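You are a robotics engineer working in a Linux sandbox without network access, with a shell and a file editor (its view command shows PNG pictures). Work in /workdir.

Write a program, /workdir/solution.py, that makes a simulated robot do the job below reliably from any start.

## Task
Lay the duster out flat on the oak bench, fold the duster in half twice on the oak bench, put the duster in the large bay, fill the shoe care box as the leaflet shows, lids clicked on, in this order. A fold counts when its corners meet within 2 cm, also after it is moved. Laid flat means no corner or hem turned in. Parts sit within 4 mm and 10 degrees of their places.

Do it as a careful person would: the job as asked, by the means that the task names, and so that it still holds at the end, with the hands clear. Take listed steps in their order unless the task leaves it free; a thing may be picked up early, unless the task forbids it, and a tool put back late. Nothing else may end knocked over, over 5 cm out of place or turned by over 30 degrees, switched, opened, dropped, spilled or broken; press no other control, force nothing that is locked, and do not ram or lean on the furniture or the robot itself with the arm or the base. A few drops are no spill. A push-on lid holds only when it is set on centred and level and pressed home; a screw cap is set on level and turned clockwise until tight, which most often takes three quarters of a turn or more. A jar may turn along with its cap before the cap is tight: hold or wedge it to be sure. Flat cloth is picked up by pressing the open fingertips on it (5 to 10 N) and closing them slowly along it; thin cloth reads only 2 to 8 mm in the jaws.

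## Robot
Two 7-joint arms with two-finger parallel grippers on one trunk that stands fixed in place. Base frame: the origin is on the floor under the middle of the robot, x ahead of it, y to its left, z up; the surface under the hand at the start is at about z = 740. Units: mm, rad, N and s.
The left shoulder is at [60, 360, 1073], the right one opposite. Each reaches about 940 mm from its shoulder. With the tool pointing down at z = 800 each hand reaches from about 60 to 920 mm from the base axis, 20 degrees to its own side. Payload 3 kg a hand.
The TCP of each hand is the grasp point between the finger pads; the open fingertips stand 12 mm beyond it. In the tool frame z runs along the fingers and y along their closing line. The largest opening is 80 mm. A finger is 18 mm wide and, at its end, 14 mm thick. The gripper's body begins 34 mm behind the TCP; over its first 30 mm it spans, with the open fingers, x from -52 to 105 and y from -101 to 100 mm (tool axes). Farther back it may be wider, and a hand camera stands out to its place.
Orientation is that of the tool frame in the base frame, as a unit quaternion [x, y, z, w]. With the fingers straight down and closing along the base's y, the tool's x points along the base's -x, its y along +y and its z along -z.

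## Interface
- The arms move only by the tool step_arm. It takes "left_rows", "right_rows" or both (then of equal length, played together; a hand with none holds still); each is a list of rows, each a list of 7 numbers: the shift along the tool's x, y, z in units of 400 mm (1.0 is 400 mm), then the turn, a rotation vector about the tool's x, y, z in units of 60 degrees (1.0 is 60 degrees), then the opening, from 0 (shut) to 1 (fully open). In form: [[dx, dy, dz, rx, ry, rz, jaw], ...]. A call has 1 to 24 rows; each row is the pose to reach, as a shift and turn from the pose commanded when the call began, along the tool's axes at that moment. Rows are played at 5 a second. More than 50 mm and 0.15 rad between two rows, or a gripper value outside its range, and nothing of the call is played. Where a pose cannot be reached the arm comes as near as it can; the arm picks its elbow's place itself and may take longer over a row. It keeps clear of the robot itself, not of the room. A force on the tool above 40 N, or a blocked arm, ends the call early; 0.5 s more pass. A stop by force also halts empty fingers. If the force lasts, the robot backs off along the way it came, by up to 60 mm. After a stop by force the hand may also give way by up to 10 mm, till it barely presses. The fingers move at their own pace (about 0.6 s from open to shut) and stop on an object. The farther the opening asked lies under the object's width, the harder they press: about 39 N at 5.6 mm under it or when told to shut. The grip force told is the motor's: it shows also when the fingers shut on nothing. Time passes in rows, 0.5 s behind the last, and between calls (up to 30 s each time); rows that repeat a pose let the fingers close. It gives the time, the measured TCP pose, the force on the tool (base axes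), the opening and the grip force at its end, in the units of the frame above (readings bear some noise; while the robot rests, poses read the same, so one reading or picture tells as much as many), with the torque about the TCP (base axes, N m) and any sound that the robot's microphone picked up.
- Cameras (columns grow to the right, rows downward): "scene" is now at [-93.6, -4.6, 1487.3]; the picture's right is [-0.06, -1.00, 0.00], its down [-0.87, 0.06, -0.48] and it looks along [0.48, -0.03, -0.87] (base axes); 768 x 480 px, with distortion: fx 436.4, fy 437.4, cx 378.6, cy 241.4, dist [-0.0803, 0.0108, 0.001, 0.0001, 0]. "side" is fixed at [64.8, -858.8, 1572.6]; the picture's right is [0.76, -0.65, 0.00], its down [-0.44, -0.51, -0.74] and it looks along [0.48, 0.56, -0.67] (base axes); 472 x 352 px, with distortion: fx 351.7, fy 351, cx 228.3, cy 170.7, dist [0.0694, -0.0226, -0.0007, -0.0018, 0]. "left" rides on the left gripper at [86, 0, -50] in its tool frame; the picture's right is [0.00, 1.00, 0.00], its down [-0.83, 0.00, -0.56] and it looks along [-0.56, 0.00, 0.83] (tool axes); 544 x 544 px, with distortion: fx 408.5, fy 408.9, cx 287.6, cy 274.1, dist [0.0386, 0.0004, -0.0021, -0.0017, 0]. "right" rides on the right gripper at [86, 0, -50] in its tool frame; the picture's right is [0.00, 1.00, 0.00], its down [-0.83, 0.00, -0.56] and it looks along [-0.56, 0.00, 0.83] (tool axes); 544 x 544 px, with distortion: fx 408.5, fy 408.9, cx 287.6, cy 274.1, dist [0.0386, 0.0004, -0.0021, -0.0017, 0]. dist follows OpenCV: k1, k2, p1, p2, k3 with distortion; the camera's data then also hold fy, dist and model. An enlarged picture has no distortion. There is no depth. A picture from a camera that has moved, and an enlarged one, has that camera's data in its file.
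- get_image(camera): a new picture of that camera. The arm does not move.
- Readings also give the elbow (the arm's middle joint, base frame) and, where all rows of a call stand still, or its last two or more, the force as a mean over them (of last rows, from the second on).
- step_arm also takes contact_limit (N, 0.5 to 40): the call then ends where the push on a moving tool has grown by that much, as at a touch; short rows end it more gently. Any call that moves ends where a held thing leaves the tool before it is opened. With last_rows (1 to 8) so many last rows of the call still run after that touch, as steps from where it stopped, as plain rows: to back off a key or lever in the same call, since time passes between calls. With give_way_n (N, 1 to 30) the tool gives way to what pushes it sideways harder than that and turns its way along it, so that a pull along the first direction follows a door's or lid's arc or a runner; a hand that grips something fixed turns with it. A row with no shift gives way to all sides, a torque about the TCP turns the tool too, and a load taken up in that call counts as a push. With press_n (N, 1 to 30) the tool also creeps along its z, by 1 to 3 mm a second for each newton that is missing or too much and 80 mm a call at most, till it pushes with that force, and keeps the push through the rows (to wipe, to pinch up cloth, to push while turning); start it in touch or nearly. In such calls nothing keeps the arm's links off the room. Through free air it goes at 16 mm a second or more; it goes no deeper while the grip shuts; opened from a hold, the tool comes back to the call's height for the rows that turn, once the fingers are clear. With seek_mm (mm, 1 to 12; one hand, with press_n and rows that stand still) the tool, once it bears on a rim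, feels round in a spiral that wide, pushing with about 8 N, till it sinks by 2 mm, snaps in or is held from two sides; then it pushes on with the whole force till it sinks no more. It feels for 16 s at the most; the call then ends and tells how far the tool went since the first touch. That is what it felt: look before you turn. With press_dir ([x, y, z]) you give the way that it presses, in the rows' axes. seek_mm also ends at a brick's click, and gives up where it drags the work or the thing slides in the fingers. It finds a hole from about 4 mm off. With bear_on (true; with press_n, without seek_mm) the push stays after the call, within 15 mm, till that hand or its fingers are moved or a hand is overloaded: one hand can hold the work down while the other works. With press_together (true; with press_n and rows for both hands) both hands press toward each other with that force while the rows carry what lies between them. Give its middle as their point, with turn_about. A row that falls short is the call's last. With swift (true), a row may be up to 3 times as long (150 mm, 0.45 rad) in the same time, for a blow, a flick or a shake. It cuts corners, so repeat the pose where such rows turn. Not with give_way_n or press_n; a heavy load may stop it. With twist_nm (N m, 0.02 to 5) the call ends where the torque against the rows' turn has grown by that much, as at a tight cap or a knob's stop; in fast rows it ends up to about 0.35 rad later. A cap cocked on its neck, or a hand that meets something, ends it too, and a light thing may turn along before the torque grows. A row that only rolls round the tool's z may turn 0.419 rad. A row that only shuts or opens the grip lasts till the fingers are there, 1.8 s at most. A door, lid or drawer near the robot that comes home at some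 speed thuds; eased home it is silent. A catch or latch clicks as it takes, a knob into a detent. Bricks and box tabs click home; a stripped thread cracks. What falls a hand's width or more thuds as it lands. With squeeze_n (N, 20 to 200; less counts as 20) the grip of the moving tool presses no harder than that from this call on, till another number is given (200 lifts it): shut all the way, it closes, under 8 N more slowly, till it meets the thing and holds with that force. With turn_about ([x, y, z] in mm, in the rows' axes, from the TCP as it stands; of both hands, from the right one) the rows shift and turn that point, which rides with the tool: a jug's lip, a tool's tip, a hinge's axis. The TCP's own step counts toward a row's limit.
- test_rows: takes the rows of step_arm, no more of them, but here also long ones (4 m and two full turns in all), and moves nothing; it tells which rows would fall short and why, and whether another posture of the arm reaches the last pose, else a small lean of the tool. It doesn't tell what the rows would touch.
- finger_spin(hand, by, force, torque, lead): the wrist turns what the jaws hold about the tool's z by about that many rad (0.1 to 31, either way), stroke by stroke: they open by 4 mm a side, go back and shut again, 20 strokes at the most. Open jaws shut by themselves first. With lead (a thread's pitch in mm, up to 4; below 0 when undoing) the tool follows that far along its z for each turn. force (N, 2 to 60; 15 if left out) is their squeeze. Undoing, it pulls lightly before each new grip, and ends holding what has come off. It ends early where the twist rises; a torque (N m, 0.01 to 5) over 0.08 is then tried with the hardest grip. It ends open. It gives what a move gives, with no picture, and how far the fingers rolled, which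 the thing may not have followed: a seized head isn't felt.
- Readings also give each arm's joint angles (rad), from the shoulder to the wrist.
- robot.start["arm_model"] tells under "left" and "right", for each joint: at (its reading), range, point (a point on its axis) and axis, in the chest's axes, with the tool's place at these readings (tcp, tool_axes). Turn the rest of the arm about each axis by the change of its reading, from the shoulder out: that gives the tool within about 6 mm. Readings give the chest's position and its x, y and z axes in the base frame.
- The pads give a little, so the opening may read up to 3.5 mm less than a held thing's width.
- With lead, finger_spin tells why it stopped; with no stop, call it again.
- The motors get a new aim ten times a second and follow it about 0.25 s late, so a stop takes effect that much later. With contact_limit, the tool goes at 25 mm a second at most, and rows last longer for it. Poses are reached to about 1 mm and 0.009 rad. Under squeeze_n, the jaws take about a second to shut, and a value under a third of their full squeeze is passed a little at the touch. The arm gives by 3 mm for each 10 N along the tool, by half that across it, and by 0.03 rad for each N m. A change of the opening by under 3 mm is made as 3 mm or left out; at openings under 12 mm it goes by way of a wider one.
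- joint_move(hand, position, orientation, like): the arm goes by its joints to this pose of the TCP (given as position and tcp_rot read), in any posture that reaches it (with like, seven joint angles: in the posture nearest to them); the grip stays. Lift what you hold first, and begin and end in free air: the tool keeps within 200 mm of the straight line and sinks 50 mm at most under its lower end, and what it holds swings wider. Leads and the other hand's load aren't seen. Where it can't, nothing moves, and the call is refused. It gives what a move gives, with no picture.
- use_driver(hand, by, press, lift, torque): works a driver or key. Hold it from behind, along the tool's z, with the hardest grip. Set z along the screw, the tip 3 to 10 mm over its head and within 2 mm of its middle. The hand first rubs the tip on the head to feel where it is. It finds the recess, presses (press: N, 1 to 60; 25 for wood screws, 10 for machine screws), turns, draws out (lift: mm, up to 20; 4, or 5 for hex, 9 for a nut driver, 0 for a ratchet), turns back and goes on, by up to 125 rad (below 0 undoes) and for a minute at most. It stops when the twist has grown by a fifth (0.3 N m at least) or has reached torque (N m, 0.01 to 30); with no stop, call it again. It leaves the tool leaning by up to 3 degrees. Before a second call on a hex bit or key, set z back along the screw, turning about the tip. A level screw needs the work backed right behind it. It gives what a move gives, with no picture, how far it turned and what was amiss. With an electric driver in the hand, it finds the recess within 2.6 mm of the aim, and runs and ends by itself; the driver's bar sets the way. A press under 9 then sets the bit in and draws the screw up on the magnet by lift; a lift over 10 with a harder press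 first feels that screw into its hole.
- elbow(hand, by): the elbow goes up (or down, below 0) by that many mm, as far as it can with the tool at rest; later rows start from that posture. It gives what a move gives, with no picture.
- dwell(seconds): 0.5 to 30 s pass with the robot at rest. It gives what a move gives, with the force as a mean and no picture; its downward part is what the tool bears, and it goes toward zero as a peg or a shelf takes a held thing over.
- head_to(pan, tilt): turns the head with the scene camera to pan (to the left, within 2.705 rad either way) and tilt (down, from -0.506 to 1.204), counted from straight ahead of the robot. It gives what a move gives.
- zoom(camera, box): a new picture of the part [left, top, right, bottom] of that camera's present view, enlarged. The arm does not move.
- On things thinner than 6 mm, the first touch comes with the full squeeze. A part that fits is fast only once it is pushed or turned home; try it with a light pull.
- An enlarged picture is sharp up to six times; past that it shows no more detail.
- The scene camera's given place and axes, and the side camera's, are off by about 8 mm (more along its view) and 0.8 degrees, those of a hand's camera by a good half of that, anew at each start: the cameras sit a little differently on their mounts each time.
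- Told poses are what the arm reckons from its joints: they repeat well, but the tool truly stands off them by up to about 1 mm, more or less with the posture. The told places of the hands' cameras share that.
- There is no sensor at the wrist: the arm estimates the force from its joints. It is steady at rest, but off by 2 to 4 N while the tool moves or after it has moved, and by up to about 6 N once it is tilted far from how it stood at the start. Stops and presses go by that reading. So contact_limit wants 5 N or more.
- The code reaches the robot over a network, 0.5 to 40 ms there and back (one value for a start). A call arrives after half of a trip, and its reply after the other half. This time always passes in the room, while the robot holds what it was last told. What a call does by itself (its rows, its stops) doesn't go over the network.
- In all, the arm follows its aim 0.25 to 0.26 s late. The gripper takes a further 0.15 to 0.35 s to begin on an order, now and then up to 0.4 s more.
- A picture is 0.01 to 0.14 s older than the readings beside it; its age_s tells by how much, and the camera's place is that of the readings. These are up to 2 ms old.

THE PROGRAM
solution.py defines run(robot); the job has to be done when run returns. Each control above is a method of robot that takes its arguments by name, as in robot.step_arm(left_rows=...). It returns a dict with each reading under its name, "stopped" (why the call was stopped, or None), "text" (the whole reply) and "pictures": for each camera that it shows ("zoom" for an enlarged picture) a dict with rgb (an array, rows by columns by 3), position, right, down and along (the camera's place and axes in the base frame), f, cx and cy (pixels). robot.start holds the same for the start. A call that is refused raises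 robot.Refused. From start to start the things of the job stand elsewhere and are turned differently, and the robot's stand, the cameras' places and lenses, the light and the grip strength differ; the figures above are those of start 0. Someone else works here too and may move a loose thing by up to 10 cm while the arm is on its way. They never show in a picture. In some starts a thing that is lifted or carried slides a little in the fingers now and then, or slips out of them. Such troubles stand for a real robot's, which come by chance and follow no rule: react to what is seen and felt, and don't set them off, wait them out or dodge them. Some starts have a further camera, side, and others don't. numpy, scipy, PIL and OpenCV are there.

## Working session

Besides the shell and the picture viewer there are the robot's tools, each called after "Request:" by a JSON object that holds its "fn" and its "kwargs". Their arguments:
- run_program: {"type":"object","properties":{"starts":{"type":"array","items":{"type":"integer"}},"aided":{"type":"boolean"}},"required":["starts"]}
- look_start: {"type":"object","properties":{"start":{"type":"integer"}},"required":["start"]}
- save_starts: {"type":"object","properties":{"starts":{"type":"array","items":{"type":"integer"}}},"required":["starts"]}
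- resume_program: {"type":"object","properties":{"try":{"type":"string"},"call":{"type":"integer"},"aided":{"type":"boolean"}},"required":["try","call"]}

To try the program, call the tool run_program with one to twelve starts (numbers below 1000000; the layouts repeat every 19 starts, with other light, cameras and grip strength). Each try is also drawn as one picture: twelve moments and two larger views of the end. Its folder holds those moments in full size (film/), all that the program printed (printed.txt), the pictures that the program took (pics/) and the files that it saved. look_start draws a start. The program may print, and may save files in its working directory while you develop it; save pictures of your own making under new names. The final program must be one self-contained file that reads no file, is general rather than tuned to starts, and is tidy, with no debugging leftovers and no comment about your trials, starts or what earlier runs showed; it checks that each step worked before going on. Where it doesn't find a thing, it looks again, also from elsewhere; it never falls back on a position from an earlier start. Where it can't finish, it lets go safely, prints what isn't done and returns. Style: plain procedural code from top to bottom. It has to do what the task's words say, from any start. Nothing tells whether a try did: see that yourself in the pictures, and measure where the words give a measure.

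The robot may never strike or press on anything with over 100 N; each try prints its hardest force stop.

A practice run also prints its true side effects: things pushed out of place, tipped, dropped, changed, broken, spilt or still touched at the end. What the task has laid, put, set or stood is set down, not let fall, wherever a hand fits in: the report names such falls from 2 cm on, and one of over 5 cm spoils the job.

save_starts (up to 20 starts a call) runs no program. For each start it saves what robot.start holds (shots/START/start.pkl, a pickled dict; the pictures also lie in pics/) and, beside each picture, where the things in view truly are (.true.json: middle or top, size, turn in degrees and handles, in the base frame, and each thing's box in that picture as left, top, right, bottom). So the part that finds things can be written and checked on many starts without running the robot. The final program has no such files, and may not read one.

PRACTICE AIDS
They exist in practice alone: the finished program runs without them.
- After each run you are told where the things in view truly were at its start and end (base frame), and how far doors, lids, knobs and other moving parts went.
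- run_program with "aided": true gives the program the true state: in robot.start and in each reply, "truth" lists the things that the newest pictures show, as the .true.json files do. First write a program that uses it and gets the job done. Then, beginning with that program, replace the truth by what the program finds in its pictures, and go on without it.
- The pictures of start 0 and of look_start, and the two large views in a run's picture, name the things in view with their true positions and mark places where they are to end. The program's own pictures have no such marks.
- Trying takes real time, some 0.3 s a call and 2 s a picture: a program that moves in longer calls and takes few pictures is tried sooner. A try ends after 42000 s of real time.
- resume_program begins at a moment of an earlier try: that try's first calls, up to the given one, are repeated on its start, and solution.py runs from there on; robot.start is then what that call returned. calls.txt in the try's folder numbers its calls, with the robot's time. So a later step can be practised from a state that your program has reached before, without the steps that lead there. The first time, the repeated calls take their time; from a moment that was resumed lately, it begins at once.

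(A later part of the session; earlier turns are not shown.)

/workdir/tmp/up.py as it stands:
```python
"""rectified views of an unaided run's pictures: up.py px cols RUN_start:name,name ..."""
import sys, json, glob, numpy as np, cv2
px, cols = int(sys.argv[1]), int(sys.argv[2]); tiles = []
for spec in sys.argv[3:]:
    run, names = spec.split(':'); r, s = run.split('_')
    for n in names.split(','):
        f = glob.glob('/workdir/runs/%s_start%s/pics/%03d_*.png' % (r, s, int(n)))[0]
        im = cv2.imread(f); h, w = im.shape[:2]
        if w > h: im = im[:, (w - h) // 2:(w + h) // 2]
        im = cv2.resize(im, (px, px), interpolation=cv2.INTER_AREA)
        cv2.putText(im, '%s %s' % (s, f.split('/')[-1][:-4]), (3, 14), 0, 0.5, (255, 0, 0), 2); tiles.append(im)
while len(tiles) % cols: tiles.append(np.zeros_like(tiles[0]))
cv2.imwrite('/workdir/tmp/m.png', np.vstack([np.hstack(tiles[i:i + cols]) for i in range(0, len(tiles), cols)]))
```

```bash
cd /workdir && cat src/d_work.py
```

```text
# ---------------------------------------------------------------- handling the duster

def has_cloth(hand):
    return now.jaw[hand] == 0 and opening(hand) > 0.6


def carry(ways, step=45.0):
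    """A move with cloth in the hands."""
    go(ways, step)
    if any(not has_cloth(hand) or np.linalg.norm(position(hand) - way[-1][0]) > 15 for hand, way in ways.items()):
        raise Stuck('the duster slipped or caught')


def rolled(turn, way, degrees):
    """The rotation with the finger on the side of a bearing lowered."""
    return Rot.from_rotvec(np.radians(degrees) * unit(way + 90)) * turn


def drawn_back(p, turn):
    """The rotation, tipped so that the wrist stays clear of the trunk."""
    return Rot.from_rotvec([0, np.arcsin(np.clip((380 - p[0]) / 210, 0, 0.65)), 0]) * turn


def touch_down(grips, jaw, height):
    travel({hand: [(at(p, BENCH + 60), leaned(hand, p, turn), jaw)] for hand, (p, turn) in grips.items()})
    go({hand: [(at(p, BENCH + height), None, None)] for hand, (p, _) in grips.items()}, step=25)
    if any(position(hand)[2] > BENCH + height + 12 for hand in grips):
        raise Stuck('something is in the way of the fingers')


def let_fall(hands, jaw, lift=100):
    """Opens the fingers on the bench and draws back."""
    play({hand: [(position(hand) - lift * t * now.turn[hand].apply(UP), now.turn[hand], jaw) for t in (0, 0, 0.2, 0.6, 1)]
          for hand in hands})


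def leave_cloth():
    """Lowers what the hands still hold of the duster onto the bench and lets go."""
    for hand in filter(has_cloth, HANDS):
        p = position(hand)
        move(hand, [max(p[0], now.edge + 200), p[1], p[2]], now.turn[hand], step=25)
        move(hand, at(position(hand), BENCH + 30), facing(heading_of(hand)), step=25)
    let_fall(HANDS, 40)


def pinched(hands, least=0.6):
    """Whether all these hands have cloth of a thickness; if not, they let go again."""
    if any(now.reading[hand + '_gripper_force'] < 25 for hand in hands):
        stay(hands, 2, 0, squeeze_n=60)
    note('pinched', [(hand, position(hand), opening(hand)) for hand in hands])
    if all(least < opening(hand) < 14 for hand in hands):
        if rise(hands, 4) or all(map(has_cloth, hands)) and rise(hands, 4):
            return True
    let_fall(hands, 40)
    return False


def pinch(grips, jaw=40, height=16, press=7):
    """Presses the open fingertips on the cloth and closes them along it."""
    touch_down(grips, jaw, height)
    play({hand: [(position(hand), now.turn[hand], wide) for wide in [jaw] * (height - 13) + [0]] for hand in grips},
         press_n=press, squeeze_n=60)
    return pinched(list(grips))


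def work_place():
    """The middle of the far hem of a duster that is spread between the box and the tray."""
    right, left = placed(BOX_RIM[:, :3], now.box)[:, 1].max() + 165, now.tray[:, 1].min() - 190
    x = min(now.edge + 305, max(660, now.edge + 285), now.leaflet[0] - 100)
    return np.array([x, np.clip(40, right, left) if right < left else (right + left) / 2, BENCH])


def raised_tip(hand, first, tip):
    """A tip of the outline in a first picture, found again by a hand's camera and placed at its true height."""
    pic = picture(hand)
    note_keep(hand[0], pic)
    rims = [outline(pic, tip.at, 110), outline(pic, tip.at, 110, strict=True, glare=30)]
    best, least = tip, 12.0
    for other in [other for rim in rims if rim is not None for other in tips(rim)]:
        slopes = [(view['at'] - t.at) / (view['at'][2] - t.at[2]) for view, t in ((first, tip), (pic, other))]
        gap, closing = other.at - tip.at, slopes[0] - slopes[1]
        height = np.clip(gap @ closing / (closing @ closing + 0.02), 0, 25)
        miss = np.linalg.norm(gap - height * closing)
        if miss < least and abs(wrap(other.inward - tip.inward)) < 40:
            other.at = other.at + height * slopes[1]
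            other.inward += wrap(tip.inward - other.inward) / 2
            best, least = other, miss
    note_corner('tip %s %s' % (_fmt([least, best.inward, *best.hems]), _fmt([tip.flaw, tip.inward])), best.at)
    return best


def take_corner(hand, way, across):
    """Pinches the corner that sticks out farthest along a bearing: across its first hem, or else by its point."""
    for deeper in (0, 0, 2, 3):
        pic, rim = look_at_duster()
        found = [tip for tip in tips(rim) if floor_at(tip.at) == 0 and (tip.at - now.leaflet)[0] < -30]
        found = [tip for tip in found if tip.flaw < 6] or found
        if not found:
            break
        tip = max(found, key=lambda tip: tip.at @ unit(way) - 5 * tip.flaw)
        turn = leaned(hand, tip.at, facing(tip.inward + (-45 if across else 90)))
        travel({hand: [(at(tip.at, BENCH + 160), turn, 40)]})
        travel({hand: [(at(tip.at, BENCH + 105), None, None)]})
        tip = raised_tip(hand, pic, tip)
        if across:
            heading = tip.hems[0] - 8
            if pinch({hand: (tip.at + 14 * unit(heading) + (11 + deeper) * unit(heading + 90), facing(heading))}):
                return
        elif pinch({hand: (tip.at + (11 + deeper) * unit(tip.inward), facing(tip.inward + 90))}):
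            return
        park(hand)
    raise Stuck('no corner of the duster could be picked up')


def lay_out(headings):
    """Hangs the duster from two corners, pulls their hem taut and draws it over the bench's edge onto the bench."""
    far, y, _ = work_place()

    def held_at(x, half, z):
        return {hand: (p, drawn_back(p, facing(headings[hand])), None)
                for hand in HANDS for p in [np.array([x, y + SIDE[hand] * half, BENCH + z])]}

    x = now.edge + 130
    carry(together({hand: (position(hand) + 120 * UP, None, None) for hand in HANDS},
                   held_at(x, 92, 355), held_at(x, 107, 355)), 38)
    go(together(held_at(x, 146, 355)), step=10, contact_limit=7)
    half = apart(position('left'), position('right')) / 2 - 3
    note('span', 2 * half + 6)
    way = [(now.edge - 25, 355), (now.edge - 25, 245), (now.edge + 30, 160), (now.edge + 110, 90), (far - 60, 55), (far, 22)]
    carry(together(*(held_at(x, half, z) for x, z in way)), 32)
    let_fall(HANDS, 36)
    now.duster = np.array([far - 135, y, BENCH])


def smooth_corner(hand, way):
    """Presses down the ridge that a hand has left beneath it in a hem which faces along a bearing."""
    p, out = at(position(hand), BENCH), unit(way)
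    go({hand: [(p + 11 * out + z * UP, None, 0) for z in (50, 30)]})
    go({hand: [(p + 5 * out + 24 * UP, None, None), (p + out + 14 * UP, None, None)]}, step=4)
    stay([hand], 3, press_n=6)
    move(hand, p + 110 * UP, jaw=60)


def spread_duster():
    """Lays the duster out flat and gives its outline."""
    for _ in range(4):
        try:
            take_corner('left', -45, across=False)
            p = position('left')
            aside = [p[0] + 30, min(p[1] + 155, now.tray[:, 1].min() + 20), BENCH + 110]
            carry({'left': [(p + 70 * UP, None, None), (np.array(aside), facing(-70), None)]}, 35)
            note('aside', aside[1] - p[1])
            take_corner('right', -105, across=True)
            lay_out({'left': 68, 'right': 65})
            smooth_corner('right', -25)
        except Stuck as trouble:
            print('Trying again:', trouble)
            leave_cloth()
        park(*HANDS)
        flat = folded_as(DUSTER, DUSTER, 2)
        if flat is not None:
            return flat
    raise Stuck('the duster does not lie flat')


def stroke_out(hand, other, p, way):
    """Strokes the curl that a grip at p has left in the hem flat toward a bearing, while the other hand pins both layers."""
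    ahead, inward = unit(way), way - 90 * SIDE[hand]
    pin = p + 152 * unit(inward) - 55 * ahead
    ways = {other: [(at(position(other), BENCH + 65), None, None), (at(pin, BENCH + 65), facing(inward + 180, 10), 60)]}
    if apart(position(hand), p) > 60:
        ways[hand] = [(at(position(hand), BENCH + 65), None, None), (at(p - 2 * ahead, BENCH + 65), facing(inward), 36)]
    travel(ways)
    go({one: [(at(way[-1][0], BENCH + 19), None, None)] for one, way in ways.items()}, step=25)
    stay([other], 4, press_n=8, bear_on=True)
    note('pin', other, position(other)[2], force(other)[2])
    if has_cloth(hand):
        stay([hand], 2, 36)
    move(hand, at(p + 54 * ahead - 3 * unit(inward), BENCH + 18), step=10)
    stay([hand], 4, press_n=7)


def take_near_hem(flat):
    """Pinches the two near corners across their hem; gives the outline as it was and the bearing of the far hem."""
    for deeper in (0, 1, 2):
        near_right, _, _, near_left = flat.corners
        way = bearing(near_left - near_right) - 90
        corners, inward = {'left': near_left, 'right': near_right}, {hand: way - 90 * SIDE[hand] for hand in HANDS}
        turns = {hand: facing(inward[hand], -(10 + 7 * deeper) * (apart(p, SHOULDER[hand]) < 300)) for hand, p in corners.items()}
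        try:
            travel({hand: [(at(p + 25 * unit(way), BENCH + 140), turns[hand], 40)] for hand, p in corners.items()})
            corners = {hand: corner_seen(hand, p, (way, inward[hand])) for hand, p in corners.items()}
            grips = {hand: (p + (12 + deeper) * unit(way) + 15 * unit(inward[hand]), turns[hand])
                     for hand, p in corners.items() if p is not None}
            if len(grips) == 2 and pinch(grips):
                return flat, way, bearing(corners['left'] - corners['right'])
        except Stuck as trouble:
            print('Trying again:', trouble)
            rise(HANDS, 60)
        park(*HANDS)
        flat = folded_as(DUSTER, DUSTER, 4) or flat
    raise Stuck("the duster's hem could not be picked up")


def fold_forward(flat):
    """Folds the near half onto the far one and gives the strip's outline."""
    flat, way, near_hem = take_near_hem(flat)
    start, ahead = {hand: position(hand) for hand in HANDS}, unit(way)
    half = apart(*start.values()) / 2 + 1.5

    def arc(corners, shares):
        # A lower layer that has begun to swing round goes on doing so while the upper one comes down.
        middle, across = (corners['left'] + corners['right']) / 2, bearing(corners['left'] - corners['right'])
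        swing = np.clip(across - near_hem, -2, 1)
        across += 0.8 * swing - 0.3
        note('swing', swing)
        ends = {hand: middle + (SIDE[hand] * half + 2.2 * swing - 2) * unit(across) - 26 * unit(across - 90) for hand in HANDS}
        return {hand: [(at(start[hand] * (1 - t) + end * t, BENCH + 15 + 6 * t + 105 * abs(np.sin(np.pi * t)) ** 0.9),
                        facing(way - 90 * SIDE[hand]) if t > 0.3 else None, None) for t in shares] for hand, end in ends.items()}

    # The pinch has drawn the whole duster nearer, so its far corners are looked at again on the way.
    corners = {'left': flat.corners[2] - 17 * ahead, 'right': flat.corners[1] - 17 * ahead}
    carry(arc(corners, np.arange(1, 14) / 16))
    seen = {hand: corner_seen(hand, p, (way + 180, way - 90 * SIDE[hand]), 3, 35) for hand, p in corners.items()}
    shifts = {hand: p - corners[hand] for hand, p in seen.items() if p is not None and apart(p, corners[hand]) < 25}
    note('guess', shifts)
    carry(arc({hand: p + shifts.get(hand, sum(shifts.values())) for hand, p in corners.items()}, np.arange(14, 17) / 16))

    # The left hand keeps the top layer in place until the right one pins it.
    grips = {hand: position(hand) for hand in HANDS}
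    stay(['right'], 3, 36)
    note_fold('open', 'left', grips['left']); note_fold('open', 'right', grips['right'])
    stroke_out('left', 'right', grips['left'], way)
    stroke_out('right', 'left', grips['right'], way)
    park(*HANDS)
    now.duster = now.duster + 55 * ahead
    strip = folded_as(DUSTER / 2 - 2, DUSTER, 5)
    if strip is None:
        raise Stuck('the first fold is not even')
    return strip


def slide_duster(shape, goal, heading, turn):
    """Slides and turns the folded duster on the bench under the right hand's fingertips."""
    travel({'right': [(at(shape.middle, BENCH + 110), facing(heading), 80)]})
    move('right', at(shape.middle, BENCH + 23), step=30)
    stay(['right'], 5, press_n=7)
    note('slide from', position('right')[2], force('right')[2], turn)
    p, rows = position('right'), min(20, int(max(abs(turn) / 6, apart(shape.middle, goal) / 18)) + 2)
    play({'right': [(p + at(goal - shape.middle, 0) * t, facing(heading + turn * min(1, t / 0.85)), 80)
                    for t in np.linspace(0, 1, rows + 1)]}, press_n=7)
    rise(['right'], 70)
    park('right')
    now.duster = goal


def turn_strip(strip):
    """Turns the strip so that it points away from the robot, with its fold on the left, where both hands have room."""
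    off, heading, goal = strip.yaw + 90, 175, work_place() - [125, 0, 0]
    for _ in range(4):
        slide_duster(strip, goal, heading, -off)
        strip = folded_as(DUSTER, DUSTER / 2 - 2, 5)
        if strip is None:
            raise Stuck('the first fold has come apart')
        off, heading, goal[1] = strip.yaw, strip.yaw + 90, max(goal[1], -75)
        if abs(off) < 8 and abs(strip.middle[0] - goal[0]) < 40 and abs(strip.middle[1] - goal[1]) < 15 + 25 * (goal[1] > -50):
            break
    return strip


def before_edge():
    """How far ahead a hand stands whose cloth is to hang clear of the bench, as far as the trunk leaves it room."""
    return max(now.edge - 42, 220)


def gather(openings):
    """Takes the pressing fingers of hands through these openings."""
    play({hand: [(position(hand), now.turn[hand], jaw) for jaw in jaws] for hand, jaws in openings.items()},
         press_n=8, squeeze_n=60)


def clamp(hand, height):
    """Raises the nearly closed fingers along a pleat and shuts them on it."""
    move(hand, at(position(hand), BENCH + height), None, max(13, opening(hand)))
    stay([hand], 3, 0, squeeze_n=60)


def fold_middle(strip):
    """Lifts the strip by its middle, so that its halves hang together, and draws them over the bench's edge onto it."""
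    note('M', 'true-est', (np.mean(true_things('duster')[0]['own_corners'], 0) - strip.middle)[0])
    way, width = strip.yaw, strip.sides[1::2].mean()
    half, pitch = 52.5, 10
    middle = strip.middle + (width / 2 - 19.5 - half) * unit(way - 90)
    grips = {hand: (middle + half * unit(way + 90 * SIDE[hand]), facing(way - 90 * SIDE[hand], pitch)) for hand in HANDS}
    touch_down(grips, 80, 19)

    # The fingers raise a tall pleat while they press, and shut on it only when they are off the bench.
    # The left hand goes first and lifts its pleat, so that both layers rise together under the right one.
    stay(HANDS, 6, press_n=8)
    note('pressing', [(position(hand)[2], force(hand)[2]) for hand in HANDS])
    gather({'left': (80, 13), 'right': (80, 48)})
    clamp('left', 28)
    move('left', at(position('left'), BENCH + 60), step=12)
    note_keep('r', picture('right'))
    gather({'right': (48, 48, 13)})
    clamp('right', 31)
    if not pinched(HANDS):
        raise Stuck("the duster's middle could not be picked up")
    half = apart(position('left'), position('right')) / 2
    x, y, _ = (position('left') + position('right')) / 2

    def held_at(x, y, z, way=0.0, hands=HANDS):
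        return {hand: (p, drawn_back(p, facing(way - 90 * SIDE[hand], pitch)), None)
                for hand in hands for p in [at([x, y, 0] + half * unit(way + 90 * SIDE[hand]), BENCH + z)]}

    lane = max(y, -75)
    carry(together(held_at(x, y, 90, way), held_at(x, y, 175, way), held_at(before_edge(), lane, 175)), 25)
    note_hand('right', 'hang'); note([opening(hand) for hand in HANDS])
    way = ((before_edge() - now.edge, 95), (0, 78), (60, 65), (140, 45), (170, 21))
    carry(together(*(held_at(now.edge + x, lane, z) for x, z in way)), 18)
    note_spread('right', 'landed')
    stay(HANDS, 2, 15)
    go({hand: [(position(hand) + [0, half + 4, 0], None, None)] for hand in HANDS}, step=14)
    stay(['right'], 2, 0, squeeze_n=60)
    note('regrip', opening('right'))
    go({'left': [(position('left') + [0, 60, 80], None, 80)]})
    park('left')
    now.duster = at(position('right') - [50, 0, 0], BENCH)
    let_fall(['right'], 30)
    park('right')
    return square_up(packet_seen(180))


def square_up(packet):
    """Hangs the folded duster from its fold and draws it onto the bench once more, which pulls the slack out of its layers."""
    if take_by_fold(packet, [(20, 18.5)], least=TWO_LAYERS):
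        p, back = position('right'), before_edge() - now.edge
        way = [(at(p, BENCH + z), facing(packet.yaw - 90), None) for z in (90, 175)]

        # It comes down with a drift toward its first fold, so that the lowest corner is stroked outward, not under.
        for x, y, z in ((back, 0, 175), (back, 0, 95), (0, 0, 78), (60, 4, 65), (160, 29, 45), (220, 32, 22)):
            q = np.array([now.edge + x, p[1] + y, BENCH + z])
            way.append((q, drawn_back(q, facing(90)), None))
        go({'right': way}, 22)
        note_spread('right', 'squared'); note('held', opening('right'))
        now.duster = at(position('right') - [60, 0, 0], BENCH)
        let_fall(['right'], 30)
        park('right')
    return packet_seen(180)


def fold_twice(flat):
    """Folds the flat duster in four and gives its outline; after a mishap it is laid out flat again."""
    for _ in range(2):
        try:
            return fold_middle(turn_strip(fold_forward(flat)))
        except Stuck as trouble:
            print('Trying again:', trouble)
            leave_cloth()
            park(*HANDS)
            flat = spread_duster()
    return fold_middle(turn_strip(fold_forward(flat)))


def packet_seen(yaw):
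    packet = folded_as(DUSTER / 2, DUSTER / 2 + 2, 8, yaw)
    if packet is None:
        raise Stuck('the duster does not lie folded in four')
    return packet


def beside_bay(packet, distance):
    """Slides the folded duster to a distance from the bay's middle, its fold toward it; gives its outline there."""
    for _ in range(4):
        bay, yaw = placed(BAY, now.box)[0], now.box[3] + 90
        way = next((way for way in yaw + np.arange(20) if (bay + distance * unit(way))[0] + 76 * np.abs(unit(way)).sum()
                    < now.leaflet[0] - 12), yaw + 20)
        if apart(packet.middle, bay + distance * unit(way)) < 14 and abs(way - packet.yaw) < 7:
            break
        slide_duster(packet, bay + distance * unit(way), 25 - (way - packet.yaw) / 2, way - packet.yaw)
        packet = packet_seen(way)
    return packet


def take_by_fold(packet, tries, least=0.6):
    """Pinches the crest of the second fold: the inner finger stays on the cloth while the outer one comes to it.

    Each try gives how far inside the crest that finger stands, and the hand's height.
    """
    crest, way = (packet.corners[0] + packet.corners[3]) / 2, packet.yaw
    for inner, height in tries:
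        travel({'right': [(at(crest, BENCH + 120), facing(way - 90), 30)]})
        pic = picture('right')
        note_keep('r', pic); note('try', inner, _cloth())
        rim = outline(pic, crest, 110, 8, strict=True)
        line = None if rim is None else hem(rim, crest, way + 90, -45, 45, 30)
        if line is None:
            break
        note('spine', crossing(line, (crest, unit(way))) - crest, bearing(line[1]) - way - 90)
        crest, steps = crossing(line, (crest, unit(way))), np.linspace(inner + 8, 13, 4)
        grip = crest + (inner - steps[0] / 2) * unit(way), rolled(facing(way - 90), way + 180, 98 / steps[0])
        touch_down({'right': grip}, steps[0], height)
        p = position('right')
        note('on crest', p[2], force('right')[2])
        rows = [(p + (steps[0] - shift) / 2 * unit(way), now.turn['right'], jaw)
                for shift, jaw in zip(np.repeat(steps, 2)[1:], np.repeat(steps, 2)[2:])]
        play({'right': rows + [(p + (steps[0] - 6) / 2 * unit(way), now.turn['right'], 13)]}, squeeze_n=60)
        stay(['right'], 2, 0, squeeze_n=60)
        if pinched(['right'], least):
            note_hand('right', 'crest')
            return True
    park('right')
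    return False


def draw_into_bay(packet):
    """Draws the folded duster, held by its fold, over the wall of the large bay and lays it inside."""
    def over_bay(y, z, share):
        way = now.box[3] + 90 + share * (packet.yaw - now.box[3] - 90)
        return at(placed(BAY, now.box)[0] + y * unit(way), BENCH + z), facing(way - 90), None

    go({'right': [(at(position('right') - 10 * unit(packet.yaw), BENCH + 50), facing(packet.yaw - 90), None),
                  over_bay(105, 75, 1)]}, 22)
    if has_cloth('right') and place_seen(picture('right'), now.box) is None:
        box, score = spot_bay(close_up(now.box, 260))
        now.box = box if score > 0.28 and apart(box, now.box) > 10 else now.box
        note('box moved', box, score)
    if has_cloth('right'):
        go({'right': [over_bay(*point) for point in ((104, 75, 1), (50, 75, 1), (5, 57, 0.7), (-46, 41, 0.3), (-66, 29, 0))]}, 22)
    note('drawn', opening('right'), from_box(position('right')) - BAY)
    let_fall(['right'], 30)
    park('right')


def slide_in_bay(box, start, end, jaw):
    """Presses the fingertips on the duster at a place in the box's own frame and slides them to another."""
    (p, q), turn = placed([start, end], box), facing(box[3] + 90, 4)
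    travel({'right': [(at(p, BENCH + 130), turn, jaw)]})
    move('right', at(p, BENCH + 54), step=25)
    move('right', at(p, BENCH + 26), step=5, contact_limit=9)
    if position('right')[2] < BENCH + 32:
        stay(['right'], 5, press_n=6)
        play({'right': [(at(p + (q - p) * min(t, 1), position('right')[2]), turn, jaw) for t in np.arange(8) / 5]}, press_n=6)
    note('slid', start, from_box(position('right')))
    go({'right': [(position('right') + 50 * UP, None, None), (position('right') + 130 * UP, None, 30)]}, step=20)


def tuck_in():
    """Slides the duster's fold up to the bay's wall and pushes the corners of its inner layers back under the top one.

    They trail out when the duster is drawn by its outer layer alone. Tells whether they are back and have stayed there.
    """
    tucked = False
    try:
        slide_in_bay(now.box, BAY, BAY - [0, 22, 0], 60)
        for pushes_left in (2, 1, 0):
            pic = overhead('right', placed(BAY, now.box)[0])
            box, _ = fit(pic, BAY_WALLS, now.box, (4, 4, 0, 1))
            corner = loose_corner(pic, box)
            tucked = corner is not None and corner[1] < 60
            if tucked:
                break
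            if corner is not None and pushes_left:
                x = max(corner[0] + 11, -128)
                slide_in_bay(box, [x, min(corner[1] - 1, 87), 0], [x - 3, 54, 0], 0)
    except Stuck as trouble:
        print('Going on:', trouble)
    park('right')
    return tucked


def stow_duster(packet):
    """Puts the folded duster in the large bay; tells whether all its layers were held on the way."""
    for _ in range(4):
        packet = beside_bay(packet, 222)
        if take_by_fold(packet, [(20, 18.5), (20, 17.5), (24, 17)]):
            all_layers = opening('right') > TWO_LAYERS
            draw_into_bay(packet)
            _dev.yaw = now.box[3] + 90
            find_box()
            if duster_in_bay():
                return all_layers
        packet = packet_seen(packet.yaw)
    raise Stuck('the duster does not go into the bay')
```

```bash
cd /workdir && for s in 3028 3031 3033 3034 3035 3037 3040 3045; do echo "== $s"; ls runs/088_start$s/pics | sed 's/.png//' | grep -v json | tr '\n' ' ' | cut -c1-900; echo; done; head -c 1500 runs/088_start3033/calls.txt
```

```text
== 3028
000_left 000_right 000_scene 000_side 003_scene 004_zoom 005_zoom 008_left 009_right 011_left 012_right 014_left 015_right 018_left 019_right 021_left 022_right 024_left 025_right 030_scene 031_zoom 032_zoom 037_left 044_zoom 047_right 066_scene 067_zoom 068_zoom 070_left 071_right 079_left 080_right 098_scene 099_zoom 100_zoom 110_scene 111_zoom 112_zoom 140_scene 141_zoom 142_zoom 144_right 152_scene 153_zoom 154_zoom 163_scene 164_zoom 165_zoom 167_right 174_right 179_zoom 180_zoom 189_right 198_right 206_right 211_left 213_left 223_zoom 226_right 228_right 232_right 239_right 244_left 246_left 256_zoom 259_right 261_right 266_right 272_right 276_left 278_left 288_zoom 291_right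 293_right 298_right 304_right 308_left 310_left 321_zoom 324_right 326_right 330_right 338_right 343_left 345_left 355_zoom 358_right 360_right 364_right 372_right 376_left 378_left 388_zoom 392_right 394_righ

== 3031
000_left 000_right 000_scene 000_side 003_scene 004_zoom 005_zoom 008_left 009_right 011_left 012_right 014_left 015_right 018_left 019_right 021_left 022_right 024_left 025_right 029_scene 030_zoom 031_zoom 036_left 043_zoom 046_right 066_scene 067_zoom 068_zoom 069_zoom 073_left 080_zoom 083_right 102_scene 103_zoom 104_zoom 105_zoom 108_left 115_zoom 117_zoom 121_right 138_scene 139_zoom 140_zoom 141_zoom 144_left 151_zoom 153_zoom 156_right 174_scene 175_zoom 176_zoom 178_left 179_right 186_left 187_right 203_scene 204_zoom 205_zoom 214_scene 215_zoom 216_zoom 242_scene 243_zoom 244_zoom 246_right 257_scene 258_zoom 259_zoom 262_zoom 265_left 271_zoom 282_scene 283_zoom 284_zoom 285_zoom 288_left 294_zoom 305_scene 306_zoom 307_zoom 308_zoom 311_left 317_zoom 328_scene 329_zoom 330_zoom 331_zoom 334_left 340_zoom 343_left 350_zoom 353_left 360_zoom 363_left 369_zoom 381_scene 382_zoo

== 3033
000_left 000_right 000_scene 000_side 003_scene 004_zoom 005_zoom 008_left 009_right 011_left 012_right 014_left 015_right 018_left 019_right 021_left 022_right 024_left 025_right 030_scene 031_zoom 032_zoom 037_left 044_zoom 047_right 067_scene 068_zoom 069_zoom 071_left 072_right 082_scene 083_zoom 084_zoom 086_left 087_right 095_left 096_right 114_scene 115_zoom 116_zoom 126_scene 127_zoom 128_zoom 136_scene 137_zoom 138_zoom 166_scene 167_zoom 168_zoom 170_right 183_scene 184_zoom 185_zoom 194_scene 195_zoom 196_zoom 198_right 207_right 211_zoom 212_zoom 214_zoom 216_right 221_left 223_left 233_zoom 236_right 238_right 242_right 249_right 253_left 255_left 265_zoom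 268_right 270_right 274_right 281_right 285_left 287_left 297_zoom 300_right 302_right 307_right 313_right 318_left 320_left 330_zoom 333_right 335_right 339_right 347_right 351_left 353_left 364_zoom 367_right 369_right 3

== 3034
000_left 000_right 000_scene 000_side 003_scene 004_zoom 005_zoom 008_left 009_right 011_left 012_right 014_left 015_right 018_left 019_right 021_left 022_right 024_left 025_right 029_scene 030_zoom 031_zoom 036_left 043_zoom 047_right 066_scene 067_zoom 068_zoom 070_left 071_right 079_left 080_right 098_scene 099_zoom 100_zoom 109_scene 110_zoom 111_zoom 139_scene 140_zoom 141_zoom 143_right 156_scene 157_zoom 158_zoom 167_scene 168_zoom 169_zoom 171_right 180_right 184_zoom 185_zoom 189_left 191_left 201_zoom 204_right 206_right 210_right 217_right 221_left 223_left 233_zoom 236_right 238_right 243_right 249_right 255_left 257_left 268_zoom 271_right 273_right 277_right 284_right 288_left 290_left 300_zoom 303_right 305_right 309_right 317_right 322_left 324_left 335_zoom 338_right 340_right 344_right 351_right 356_left 358_left 368_zoom 372_right 374_right 378_right 385_right 391_left

== 3035
000_left 000_right 000_scene 000_side 003_scene 004_zoom 005_zoom 008_left 009_right 011_left 012_right 014_left 015_right 018_left 019_right 021_left 022_right 024_left 025_right 029_scene 030_zoom 031_zoom 035_left 043_zoom 046_right 066_scene 067_zoom 068_zoom 070_left 071_right 079_left 080_right 098_scene 099_zoom 100_zoom 109_scene 110_zoom 111_zoom 141_scene 142_zoom 143_zoom 145_right 153_scene 154_zoom 155_zoom 163_scene 164_zoom 165_zoom 167_right 174_right 175_zoom 180_zoom 181_zoom 183_zoom 185_right 195_right 204_right 213_right 217_left 219_left 229_zoom 233_right 235_right 239_right 245_right 250_left 252_left 262_zoom 265_right 267_right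 271_right 278_right 282_left 284_left 295_zoom 298_right 300_right 304_right 311_right 316_left 318_left 328_zoom 331_right 333_right 337_right 344_right 349_left 351_left 360_zoom 364_right 366_right 370_right 377_right 382_left 385_left

== 3037
000_left 000_right 000_scene 000_side 003_scene 004_zoom 005_zoom 008_left 009_right 011_left 012_right 015_left 016_right 018_left 019_right 022_left 023_right 025_left 026_right 031_scene 032_zoom 033_zoom 037_left 045_zoom 050_left 058_zoom 061_right 082_scene 083_zoom 084_zoom 085_zoom 089_left 096_zoom 098_zoom 101_right 120_scene 121_zoom 122_zoom 123_zoom 126_left 133_zoom 135_zoom 138_right 158_scene 159_zoom 160_zoom 162_left 163_right 170_left 171_right 187_scene 188_zoom 189_zoom 198_scene 199_zoom 200_zoom 225_scene 226_zoom 227_zoom 229_right 241_scene 242_zoom 243_zoom 251_scene 252_zoom 253_zoom 255_right 264_right 268_zoom 269_zoom 271_zoom 273_right 277_left 279_left 289_zoom 292_right 294_right 299_scene 300_zoom 301_zoom 302_zoom 304_zoom 306_right 308_zoom 311_right 313_right 317_right 324_right 329_left 331_left 341_zoom 344_right 346_right 350_right 357_right 361_le

== 3040
000_left 000_right 000_scene 000_side 003_scene 004_zoom 005_zoom 008_left 009_right 011_left 012_right 014_left 015_right 018_left 019_right 021_left 022_right 024_left 025_right 029_scene 030_zoom 031_zoom 036_left 043_zoom 046_right 065_scene 066_zoom 067_zoom 069_left 070_right 079_left 080_right 098_scene 099_zoom 100_zoom 109_scene 110_zoom 111_zoom 141_scene 142_zoom 143_zoom 145_right 158_scene 159_zoom 160_zoom 169_scene 170_zoom 171_zoom 173_right 182_right 186_zoom 187_zoom 189_zoom 191_right 196_left 198_left 208_zoom 211_right 213_right 220_scene 221_zoom 222_zoom 223_zoom 224_zoom 227_right 229_right 233_scene 234_zoom 235_zoom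 236_zoom 237_zoom 240_right 242_right 246_right 254_right 260_left 262_left 271_zoom 275_right 277_right 283_scene 284_zoom 285_zoom 286_zoom 287_zoom 290_right 292_right 296_right 303_right 307_left 309_left 320_zoom 323_right 325_right 332_scene 33

== 3045
000_left 000_right 000_scene 000_side 003_scene 004_zoom 005_zoom 008_left 009_right 011_left 012_right 014_left 015_right 018_left 019_right 021_left 022_right 024_left 025_right 029_scene 030_zoom 031_zoom 035_left 042_zoom 046_right 066_scene 067_zoom 068_zoom 070_left 071_right 079_left 080_right 098_scene 099_zoom 100_zoom 109_scene 110_zoom 111_zoom 121_scene 122_zoom 123_zoom 151_scene 152_zoom 153_zoom 155_right 163_scene 164_zoom 165_zoom 174_scene 175_zoom 176_zoom 178_right 186_right 190_zoom 191_zoom 193_zoom 195_right 205_right 214_right 223_right 227_left 229_left 239_zoom 242_right 245_right 249_right 255_right 261_left 263_left 273_zoom 276_right 278_right 282_right 289_right 293_left 295_left 306_zoom 309_right 311_right 315_right 321_right 327_left 329_left 338_zoom 342_right 344_right 348_right 355_right 360_left 362_left 371_zoom 374_right 376_right 381_right 388_righ

1 2.4 s step_arm
2 3.5 s head_to
3 3.5 s get_image
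4 3.7 s zoom
5 3.7 s zoom
6 9.2 s step_arm
7 9.2 s get_image
8 9.2 s get_image
9 11.7 s step_arm
10 11.7 s get_image
11 11.7 s get_image
12 12.9 s step_arm
13 12.9 s get_image
14 12.9 s get_image
15 15.4 s step_arm
16 15.4 s get_image
17 15.5 s get_image
18 18.0 s step_arm
19 18.0 s get_image
20 18.0 s get_image
21 19.2 s step_arm
22 19.2 s get_image
23 19.2 s get_image
24 32.7 s step_arm
25 34.5 s joint_move
26 36.1 s joint_move
27 36.6 s get_image
28 37.0 s zoom
29 42.6 s zoom
30 46.9 s step_arm
31 47.9 s step_arm
32 47.9 s get_image
33 49.0 s step_arm
34 50.1 s step_arm
35 51.8 s step_arm
36 52.5 s step_arm
37 55.2 s step_arm
38 55.2 s zoom
39 57.6 s step_arm
40 58.5 s step_arm
41 58.5 s get_image
42 59.5 s step_arm
43 60.5 s step_arm
44 62.4 s step_arm
45 63.1 s step_arm
46 68.2 s step_arm
47 70.1 s step_arm
48 75.4 s step_arm
49 76.3 s step_arm
50 78.8 s step_arm
51 79.9 s step_arm
52 81.6 s step_arm
53 82.7 s step_arm
54 83.8 s step_arm
55 86.6 s step_arm
56 86.7 s get_image
57 86.8 s zoom
58 87.0 s zoom
59 90.5 s step_arm
60 90.5 s get_image
61 90.6 s get_image
62 91.5 s step_arm
63 92.3 s step_arm
64 93.0 s step_arm
65 93.9 s step_arm
66 97.8 s step_arm
67 100.2 s joint_move
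68 100.2 s get_image
69 100.4 s zoom
70 100.5 s zoom
71 104.7 s step_arm
72 104.7 s get_image
73 104.8 s get_image
74 105.8 s step_arm
75 106.7 s step_arm
76 108.6 s step_arm
77 109.3 s step_arm
78 112.8 s step_arm
79 112.8 s get_image
80 112.9 s 
```

```bash
cd /workdir && cat src/a_core.py src/f_run.py
```

```text
"""Folds the duster, lays it in the shoe care box and fills the box as its leaflet shows.

Lengths are in mm in the robot's base frame, angles in degrees. A thing's pose is (x, y, z, yaw).
A hand's heading is the way it faces: its camera is behind, and its fingers close across that way.
"""
from itertools import combinations
from types import SimpleNamespace

import cv2
import numpy as np
from scipy import ndimage
from scipy.optimize import least_squares
from scipy.spatial.transform import Rotation as Rot

BENCH = 740.0
HANDS = ('left', 'right')
SIDE = {'left': 1, 'right': -1}
SHOULDER = {'left': np.array([60.0, 360.0, 1073.0]), 'right': np.array([60.0, -360.0, 1073.0])}
DOWN = Rot.from_quat([0, 1, 0, 0])
UP = np.array([0.0, 0.0, 1.0])
COLOURS = ('black', 'brown', 'cream')

now = SimpleNamespace()  # the robot, its last readings and what has been found so far


class Stuck(Exception):
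    """A step that could not be done."""


# ---------------------------------------------------------------- geometry

def unit(degrees):
    return np.array([np.cos(np.radians(degrees)), np.sin(np.radians(degrees)), 0.0])


def bearing(v):
    return float(np.degrees(np.arctan2(v[1], v[0])))


def wrap(degrees, centre=0.0, span=360.0):
    return (degrees - centre + span / 2) % span - span / 2 + centre


def at(p, z):
    return np.array([p[0], p[1], z], float)


def apart(p, q):
    """Distance as seen from above."""
    return float(np.hypot(p[0] - q[0], p[1] - q[1]))


def facing(heading, pitch=0.0):
    """Tool pointing down; a positive pitch swings the fingers forward."""
    return Rot.from_euler('ZY', [heading, -pitch], degrees=True) * DOWN


def placed(points, poses, shift=1):
    """Points of a thing's own frame in the base frame, for one pose or many."""
    poses = np.asarray(poses, float)[..., None, :]
    c, s = np.cos(np.radians(poses[..., 3])), np.sin(np.radians(poses[..., 3]))
    x, y, z = np.atleast_2d(np.asarray(points, float)).T
    return np.stack([c * x - s * y, s * x + c * y, z + 0 * c], -1) + shift * poses[..., :3]


def grid(pose, reach, steps):
    axes = [c + np.arange(-round(r / s), round(r / s) + 1) * s for c, r, s in zip(pose, reach, steps)]
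    return np.stack(np.meshgrid(*axes, indexing='ij'), -1)


# ---------------------------------------------------------------- moving

def position(hand):
    return np.array(now.reading[hand + '_position'], float)


def rotation(hand):
    return Rot.from_quat(now.reading[hand + '_tcp_rot'])


def opening(hand):
    return now.reading[hand + '_opening']


def split(hand, turn):
    """A tool's rotation as its lean and its heading, the heading counted within the wrist's range."""
    turn = turn * DOWN.inv()
    z, w = turn.as_quat()[2:]
    heading = np.radians(wrap(np.degrees(2 * np.arctan2(z, w)), -50 * SIDE[hand]))
    return np.r_[(turn * Rot.from_rotvec(-heading * UP)).as_rotvec()[:2], heading]


def heading_of(hand):
    return float(np.degrees(split(hand, now.turn[hand])[2]))


def joined(v):
    return Rot.from_rotvec([v[0], v[1], 0]) * Rot.from_rotvec(v[2] * UP) * DOWN


def play(paths, **options):
    """Plays each hand's list of (position, rotation, opening); tells whether all of it was played."""
    for i in range(0, len(next(iter(paths.values()))), 24):
        rows = {}
        for hand, path in paths.items():
            back = now.turn[hand].inv()
            rows[hand + '_rows'] = [
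                [*(back.apply(p - position(hand)) / 400).tolist(),
                 *((back * turn).as_rotvec() / np.radians(60)).tolist(), float(np.clip(jaw / 80, 0, 1))]
                for p, turn, jaw in path[i:i + 24]]
        now.reading = now.robot.step_arm(**rows, **options)
        whole = not now.reading['stopped'] and 'out of reach' not in now.reading['text']
        for hand, path in paths.items():
            p, turn, now.jaw[hand] = path[i:i + 24][-1]
            astray = (rotation(hand).inv() * turn).magnitude() > (0.06 if 'press_n' in options else 0.02)
            now.turn[hand] = turn if whole and not astray else rotation(hand)
            if (astray or np.linalg.norm(position(hand) - p) > 6) and not options: note('  miss', hand, position(hand) - p, (rotation(hand).inv() * turn).magnitude())
        if not whole:
            return False
    return True


def go(ways, step=45.0, **options):
    """Takes hands together through waypoints (position, rotation, opening); None keeps what was before."""
    paths = {hand: [] for hand in ways}
    last = {hand: (position(hand), now.turn[hand], now.jaw[hand]) for hand in ways}
    for stage in zip(*ways.values()):
        goal = {hand: tuple(old if new is None else new for old, new in zip(last[hand], point))
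                for hand, point in zip(ways, stage)}
        begin, end = ({hand: np.r_[pose[hand][0], split(hand, pose[hand][1])] for hand in ways} for pose in (last, goal))
        rows = 1 + int(max(max(np.linalg.norm(d[:3]) / step, np.linalg.norm(d[3:]) / 0.14)
                           for d in (end[hand] - begin[hand] for hand in ways)))
        for hand in ways:
            paths[hand] += [(v[:3], joined(v[3:]), goal[hand][2]) for v in np.linspace(begin[hand], end[hand], rows + 1)[1:]]
        last = goal
    return play(paths, **options)


def together(*stages):
    """Stages, each with a waypoint for every hand, as the hands' ways."""
    return {hand: [stage[hand] for stage in stages] for hand in stages[0]}


def move(hand, p=None, turn=None, jaw=None, **options):
    return go({hand: [(p, turn, jaw)]}, **options)


def stay(hands, rows, jaw=None, **options):
    """Keeps hands where they are for some rows."""
    return play({hand: [(position(hand), now.turn[hand], now.jaw[hand] if jaw is None else jaw)] * rows
                 for hand in hands}, **options)


def rise(hands, by, jaw=None):
    return go({hand: [(position(hand) + by * UP, None, jaw)] for hand in hands})


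def untwist(hand, p=None, turn=None):
    """Takes an arm to a pose, or leaves its hand where it is, in the posture with the elbow on top."""
    p, turn = position(hand) if p is None else p, now.turn[hand] if turn is None else turn
    like = [0, 0, 0, 2.2, 0, 1, float(split(hand, turn)[2])]
    try:
        now.reading = now.robot.joint_move(hand=hand, position=np.asarray(p, float).tolist(),
                                           orientation=turn.as_quat().tolist(), like=like)
    except now.robot.Refused as refusal:
        note('refused', refusal)
        return False
    now.turn[hand] = turn if (rotation(hand).inv() * turn).magnitude() < 0.02 else rotation(hand)
    note('untwisted', hand, now.reading[hand + '_joint angles'])
    return True


def arrives(hand, p, turn, jaw):
    """Moves a hand and tells whether it has got to the pose, or nearly."""
    if move(hand, p, turn, jaw):
        return True
    return np.linalg.norm(position(hand) - p) < 15 and (rotation(hand).inv() * turn).magnitude() < 0.05


def travel(ways, step=45.0):
    """A move through free air that has to arrive; an arm that falls short goes on alone."""
    if go(ways, step):
        return
    if now.reading['stopped'] and 'left the tool' not in now.reading['text']:
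        raise Stuck('a hand ran into something')
    for hand, way in ways.items():
        p, turn, jaw = (next((point[i] for point in way[::-1] if point[i] is not None), None) for i in range(3))
        p, turn = position(hand) if p is None else p, now.turn[hand] if turn is None else turn
        if not arrives(hand, p, turn, jaw) and not (untwist(hand) and arrives(hand, p, turn, jaw)):
            raise Stuck('the %s hand does not get where it should' % hand)


def leaned(hand, p, turn):
    """The rotation, tipped as far as the arm needs it to reach a place far from its shoulder."""
    way = at(np.subtract(p, SHOULDER[hand]), 0)
    out = np.arcsin(np.clip((np.linalg.norm(way) - 784) / 200, 0, 0.5))
    return Rot.from_rotvec(np.cross(way, UP) / np.linalg.norm(way) * out) * turn


def park(*hands):
    """Lifts hands and draws them aside, out of the head camera's view of the bench."""
    travel({hand: [(at(position(hand), max(position(hand)[2], BENCH + 150)), None, None),
                   ([520, 380 * SIDE[hand], BENCH + 340], facing(0), None)] for hand in hands})
    for hand in hands:
        if abs(now.reading[hand + '_joint angles'][2]) > 0.3:
            untwist(hand)


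# ---------------------------------------------------------------- the job

def get_bearings():
    for pan, tilt in ((0.0, 0.9), (0.08, 0.85), (-0.08, 0.95)):
        now.mount = {camera: np.zeros(6) for camera in (*HANDS, 'scene')}
        try:
            return survey(pan, tilt)
        except Stuck as trouble:
            print('Looking again:', trouble)
            last = trouble
    raise last


def run(robot):
    now.robot, now.reading, now.leaflet, now.stowed, now.sideways, now.bumps = robot, robot.start, None, [], [], []
    now.turn, now.jaw = {hand: rotation(hand) for hand in HANDS}, {hand: opening(hand) for hand in HANDS}
    names = [(kind, colour) for kind in ('tin', 'lid') for colour in COLOURS]
    names += [('brush', 'brown'), ('dauber', 'cream'), ('dauber', 'black')]
    left_to_do = ['laying the duster flat', 'folding it', 'putting it in the bay'] + ['the %s %s' % name[::-1] for name in names]
    try:
        get_bearings()
        note('edge', now.edge, now.leaflet, work_place(), 'VARIANT', variant()); note_save()
        flat = spread_duster()
        left_to_do.pop(0); note_save()
        packet = fold_twice(flat)
        left_to_do.pop(0); note_save()
        left_to_do += [] if stow_duster(packet) or tuck_in() else ["tucking in the duster's corners"]
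        left_to_do.pop(0); note_save()
        for name in names:
            note('=====', name)
            fill(name)
            left_to_do.pop(0); note_save()
        left_to_do += ['the %s %s' % name[::-1] for name in out_of_place(names[3:])]
        left_to_do += [] if duster_in_bay() else ['putting the duster in the bay']
    except (Stuck, robot.Refused) as trouble:
        print('Stopped:', trouble)
    stand_clear()
    print('Not done: ' + ', '.join(left_to_do) if left_to_do else 'All done.')
```

View /workdir/runs/088_start3031/film.png

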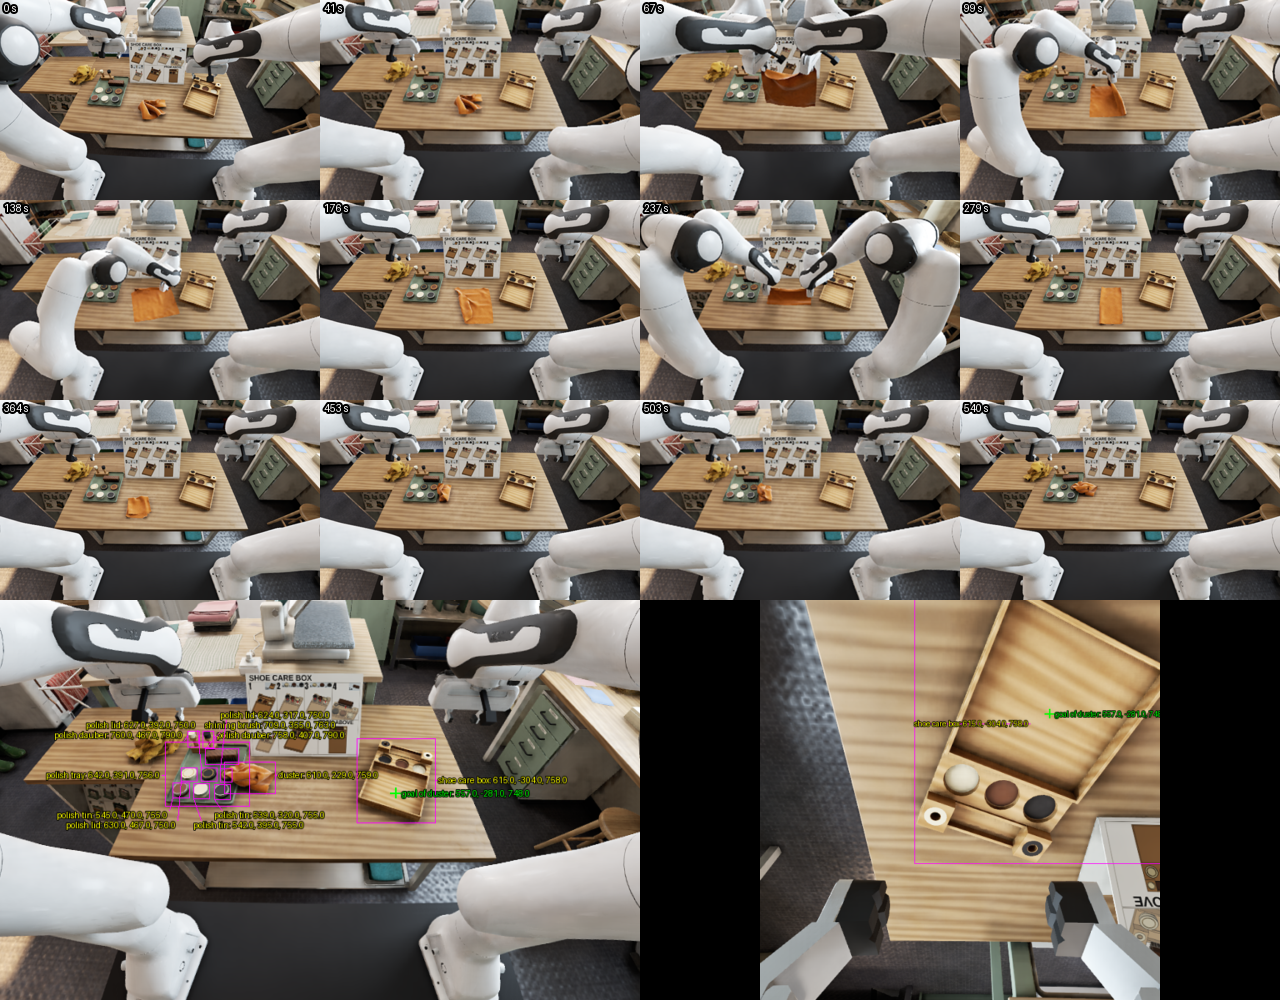

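```bash
cd /workdir && python3 tmp/up.py 260 6 088_3028:165,174,179,189,198,206 088_3035:165,174,185,195,204,213 088_3045:176,186,195,205,214,223 088_3033:168,185,196,207,212,216 088_3031:244,246,258,259,262,265 && cp tmp/m.png tmp/m1.png
```

```text
(no output)
```

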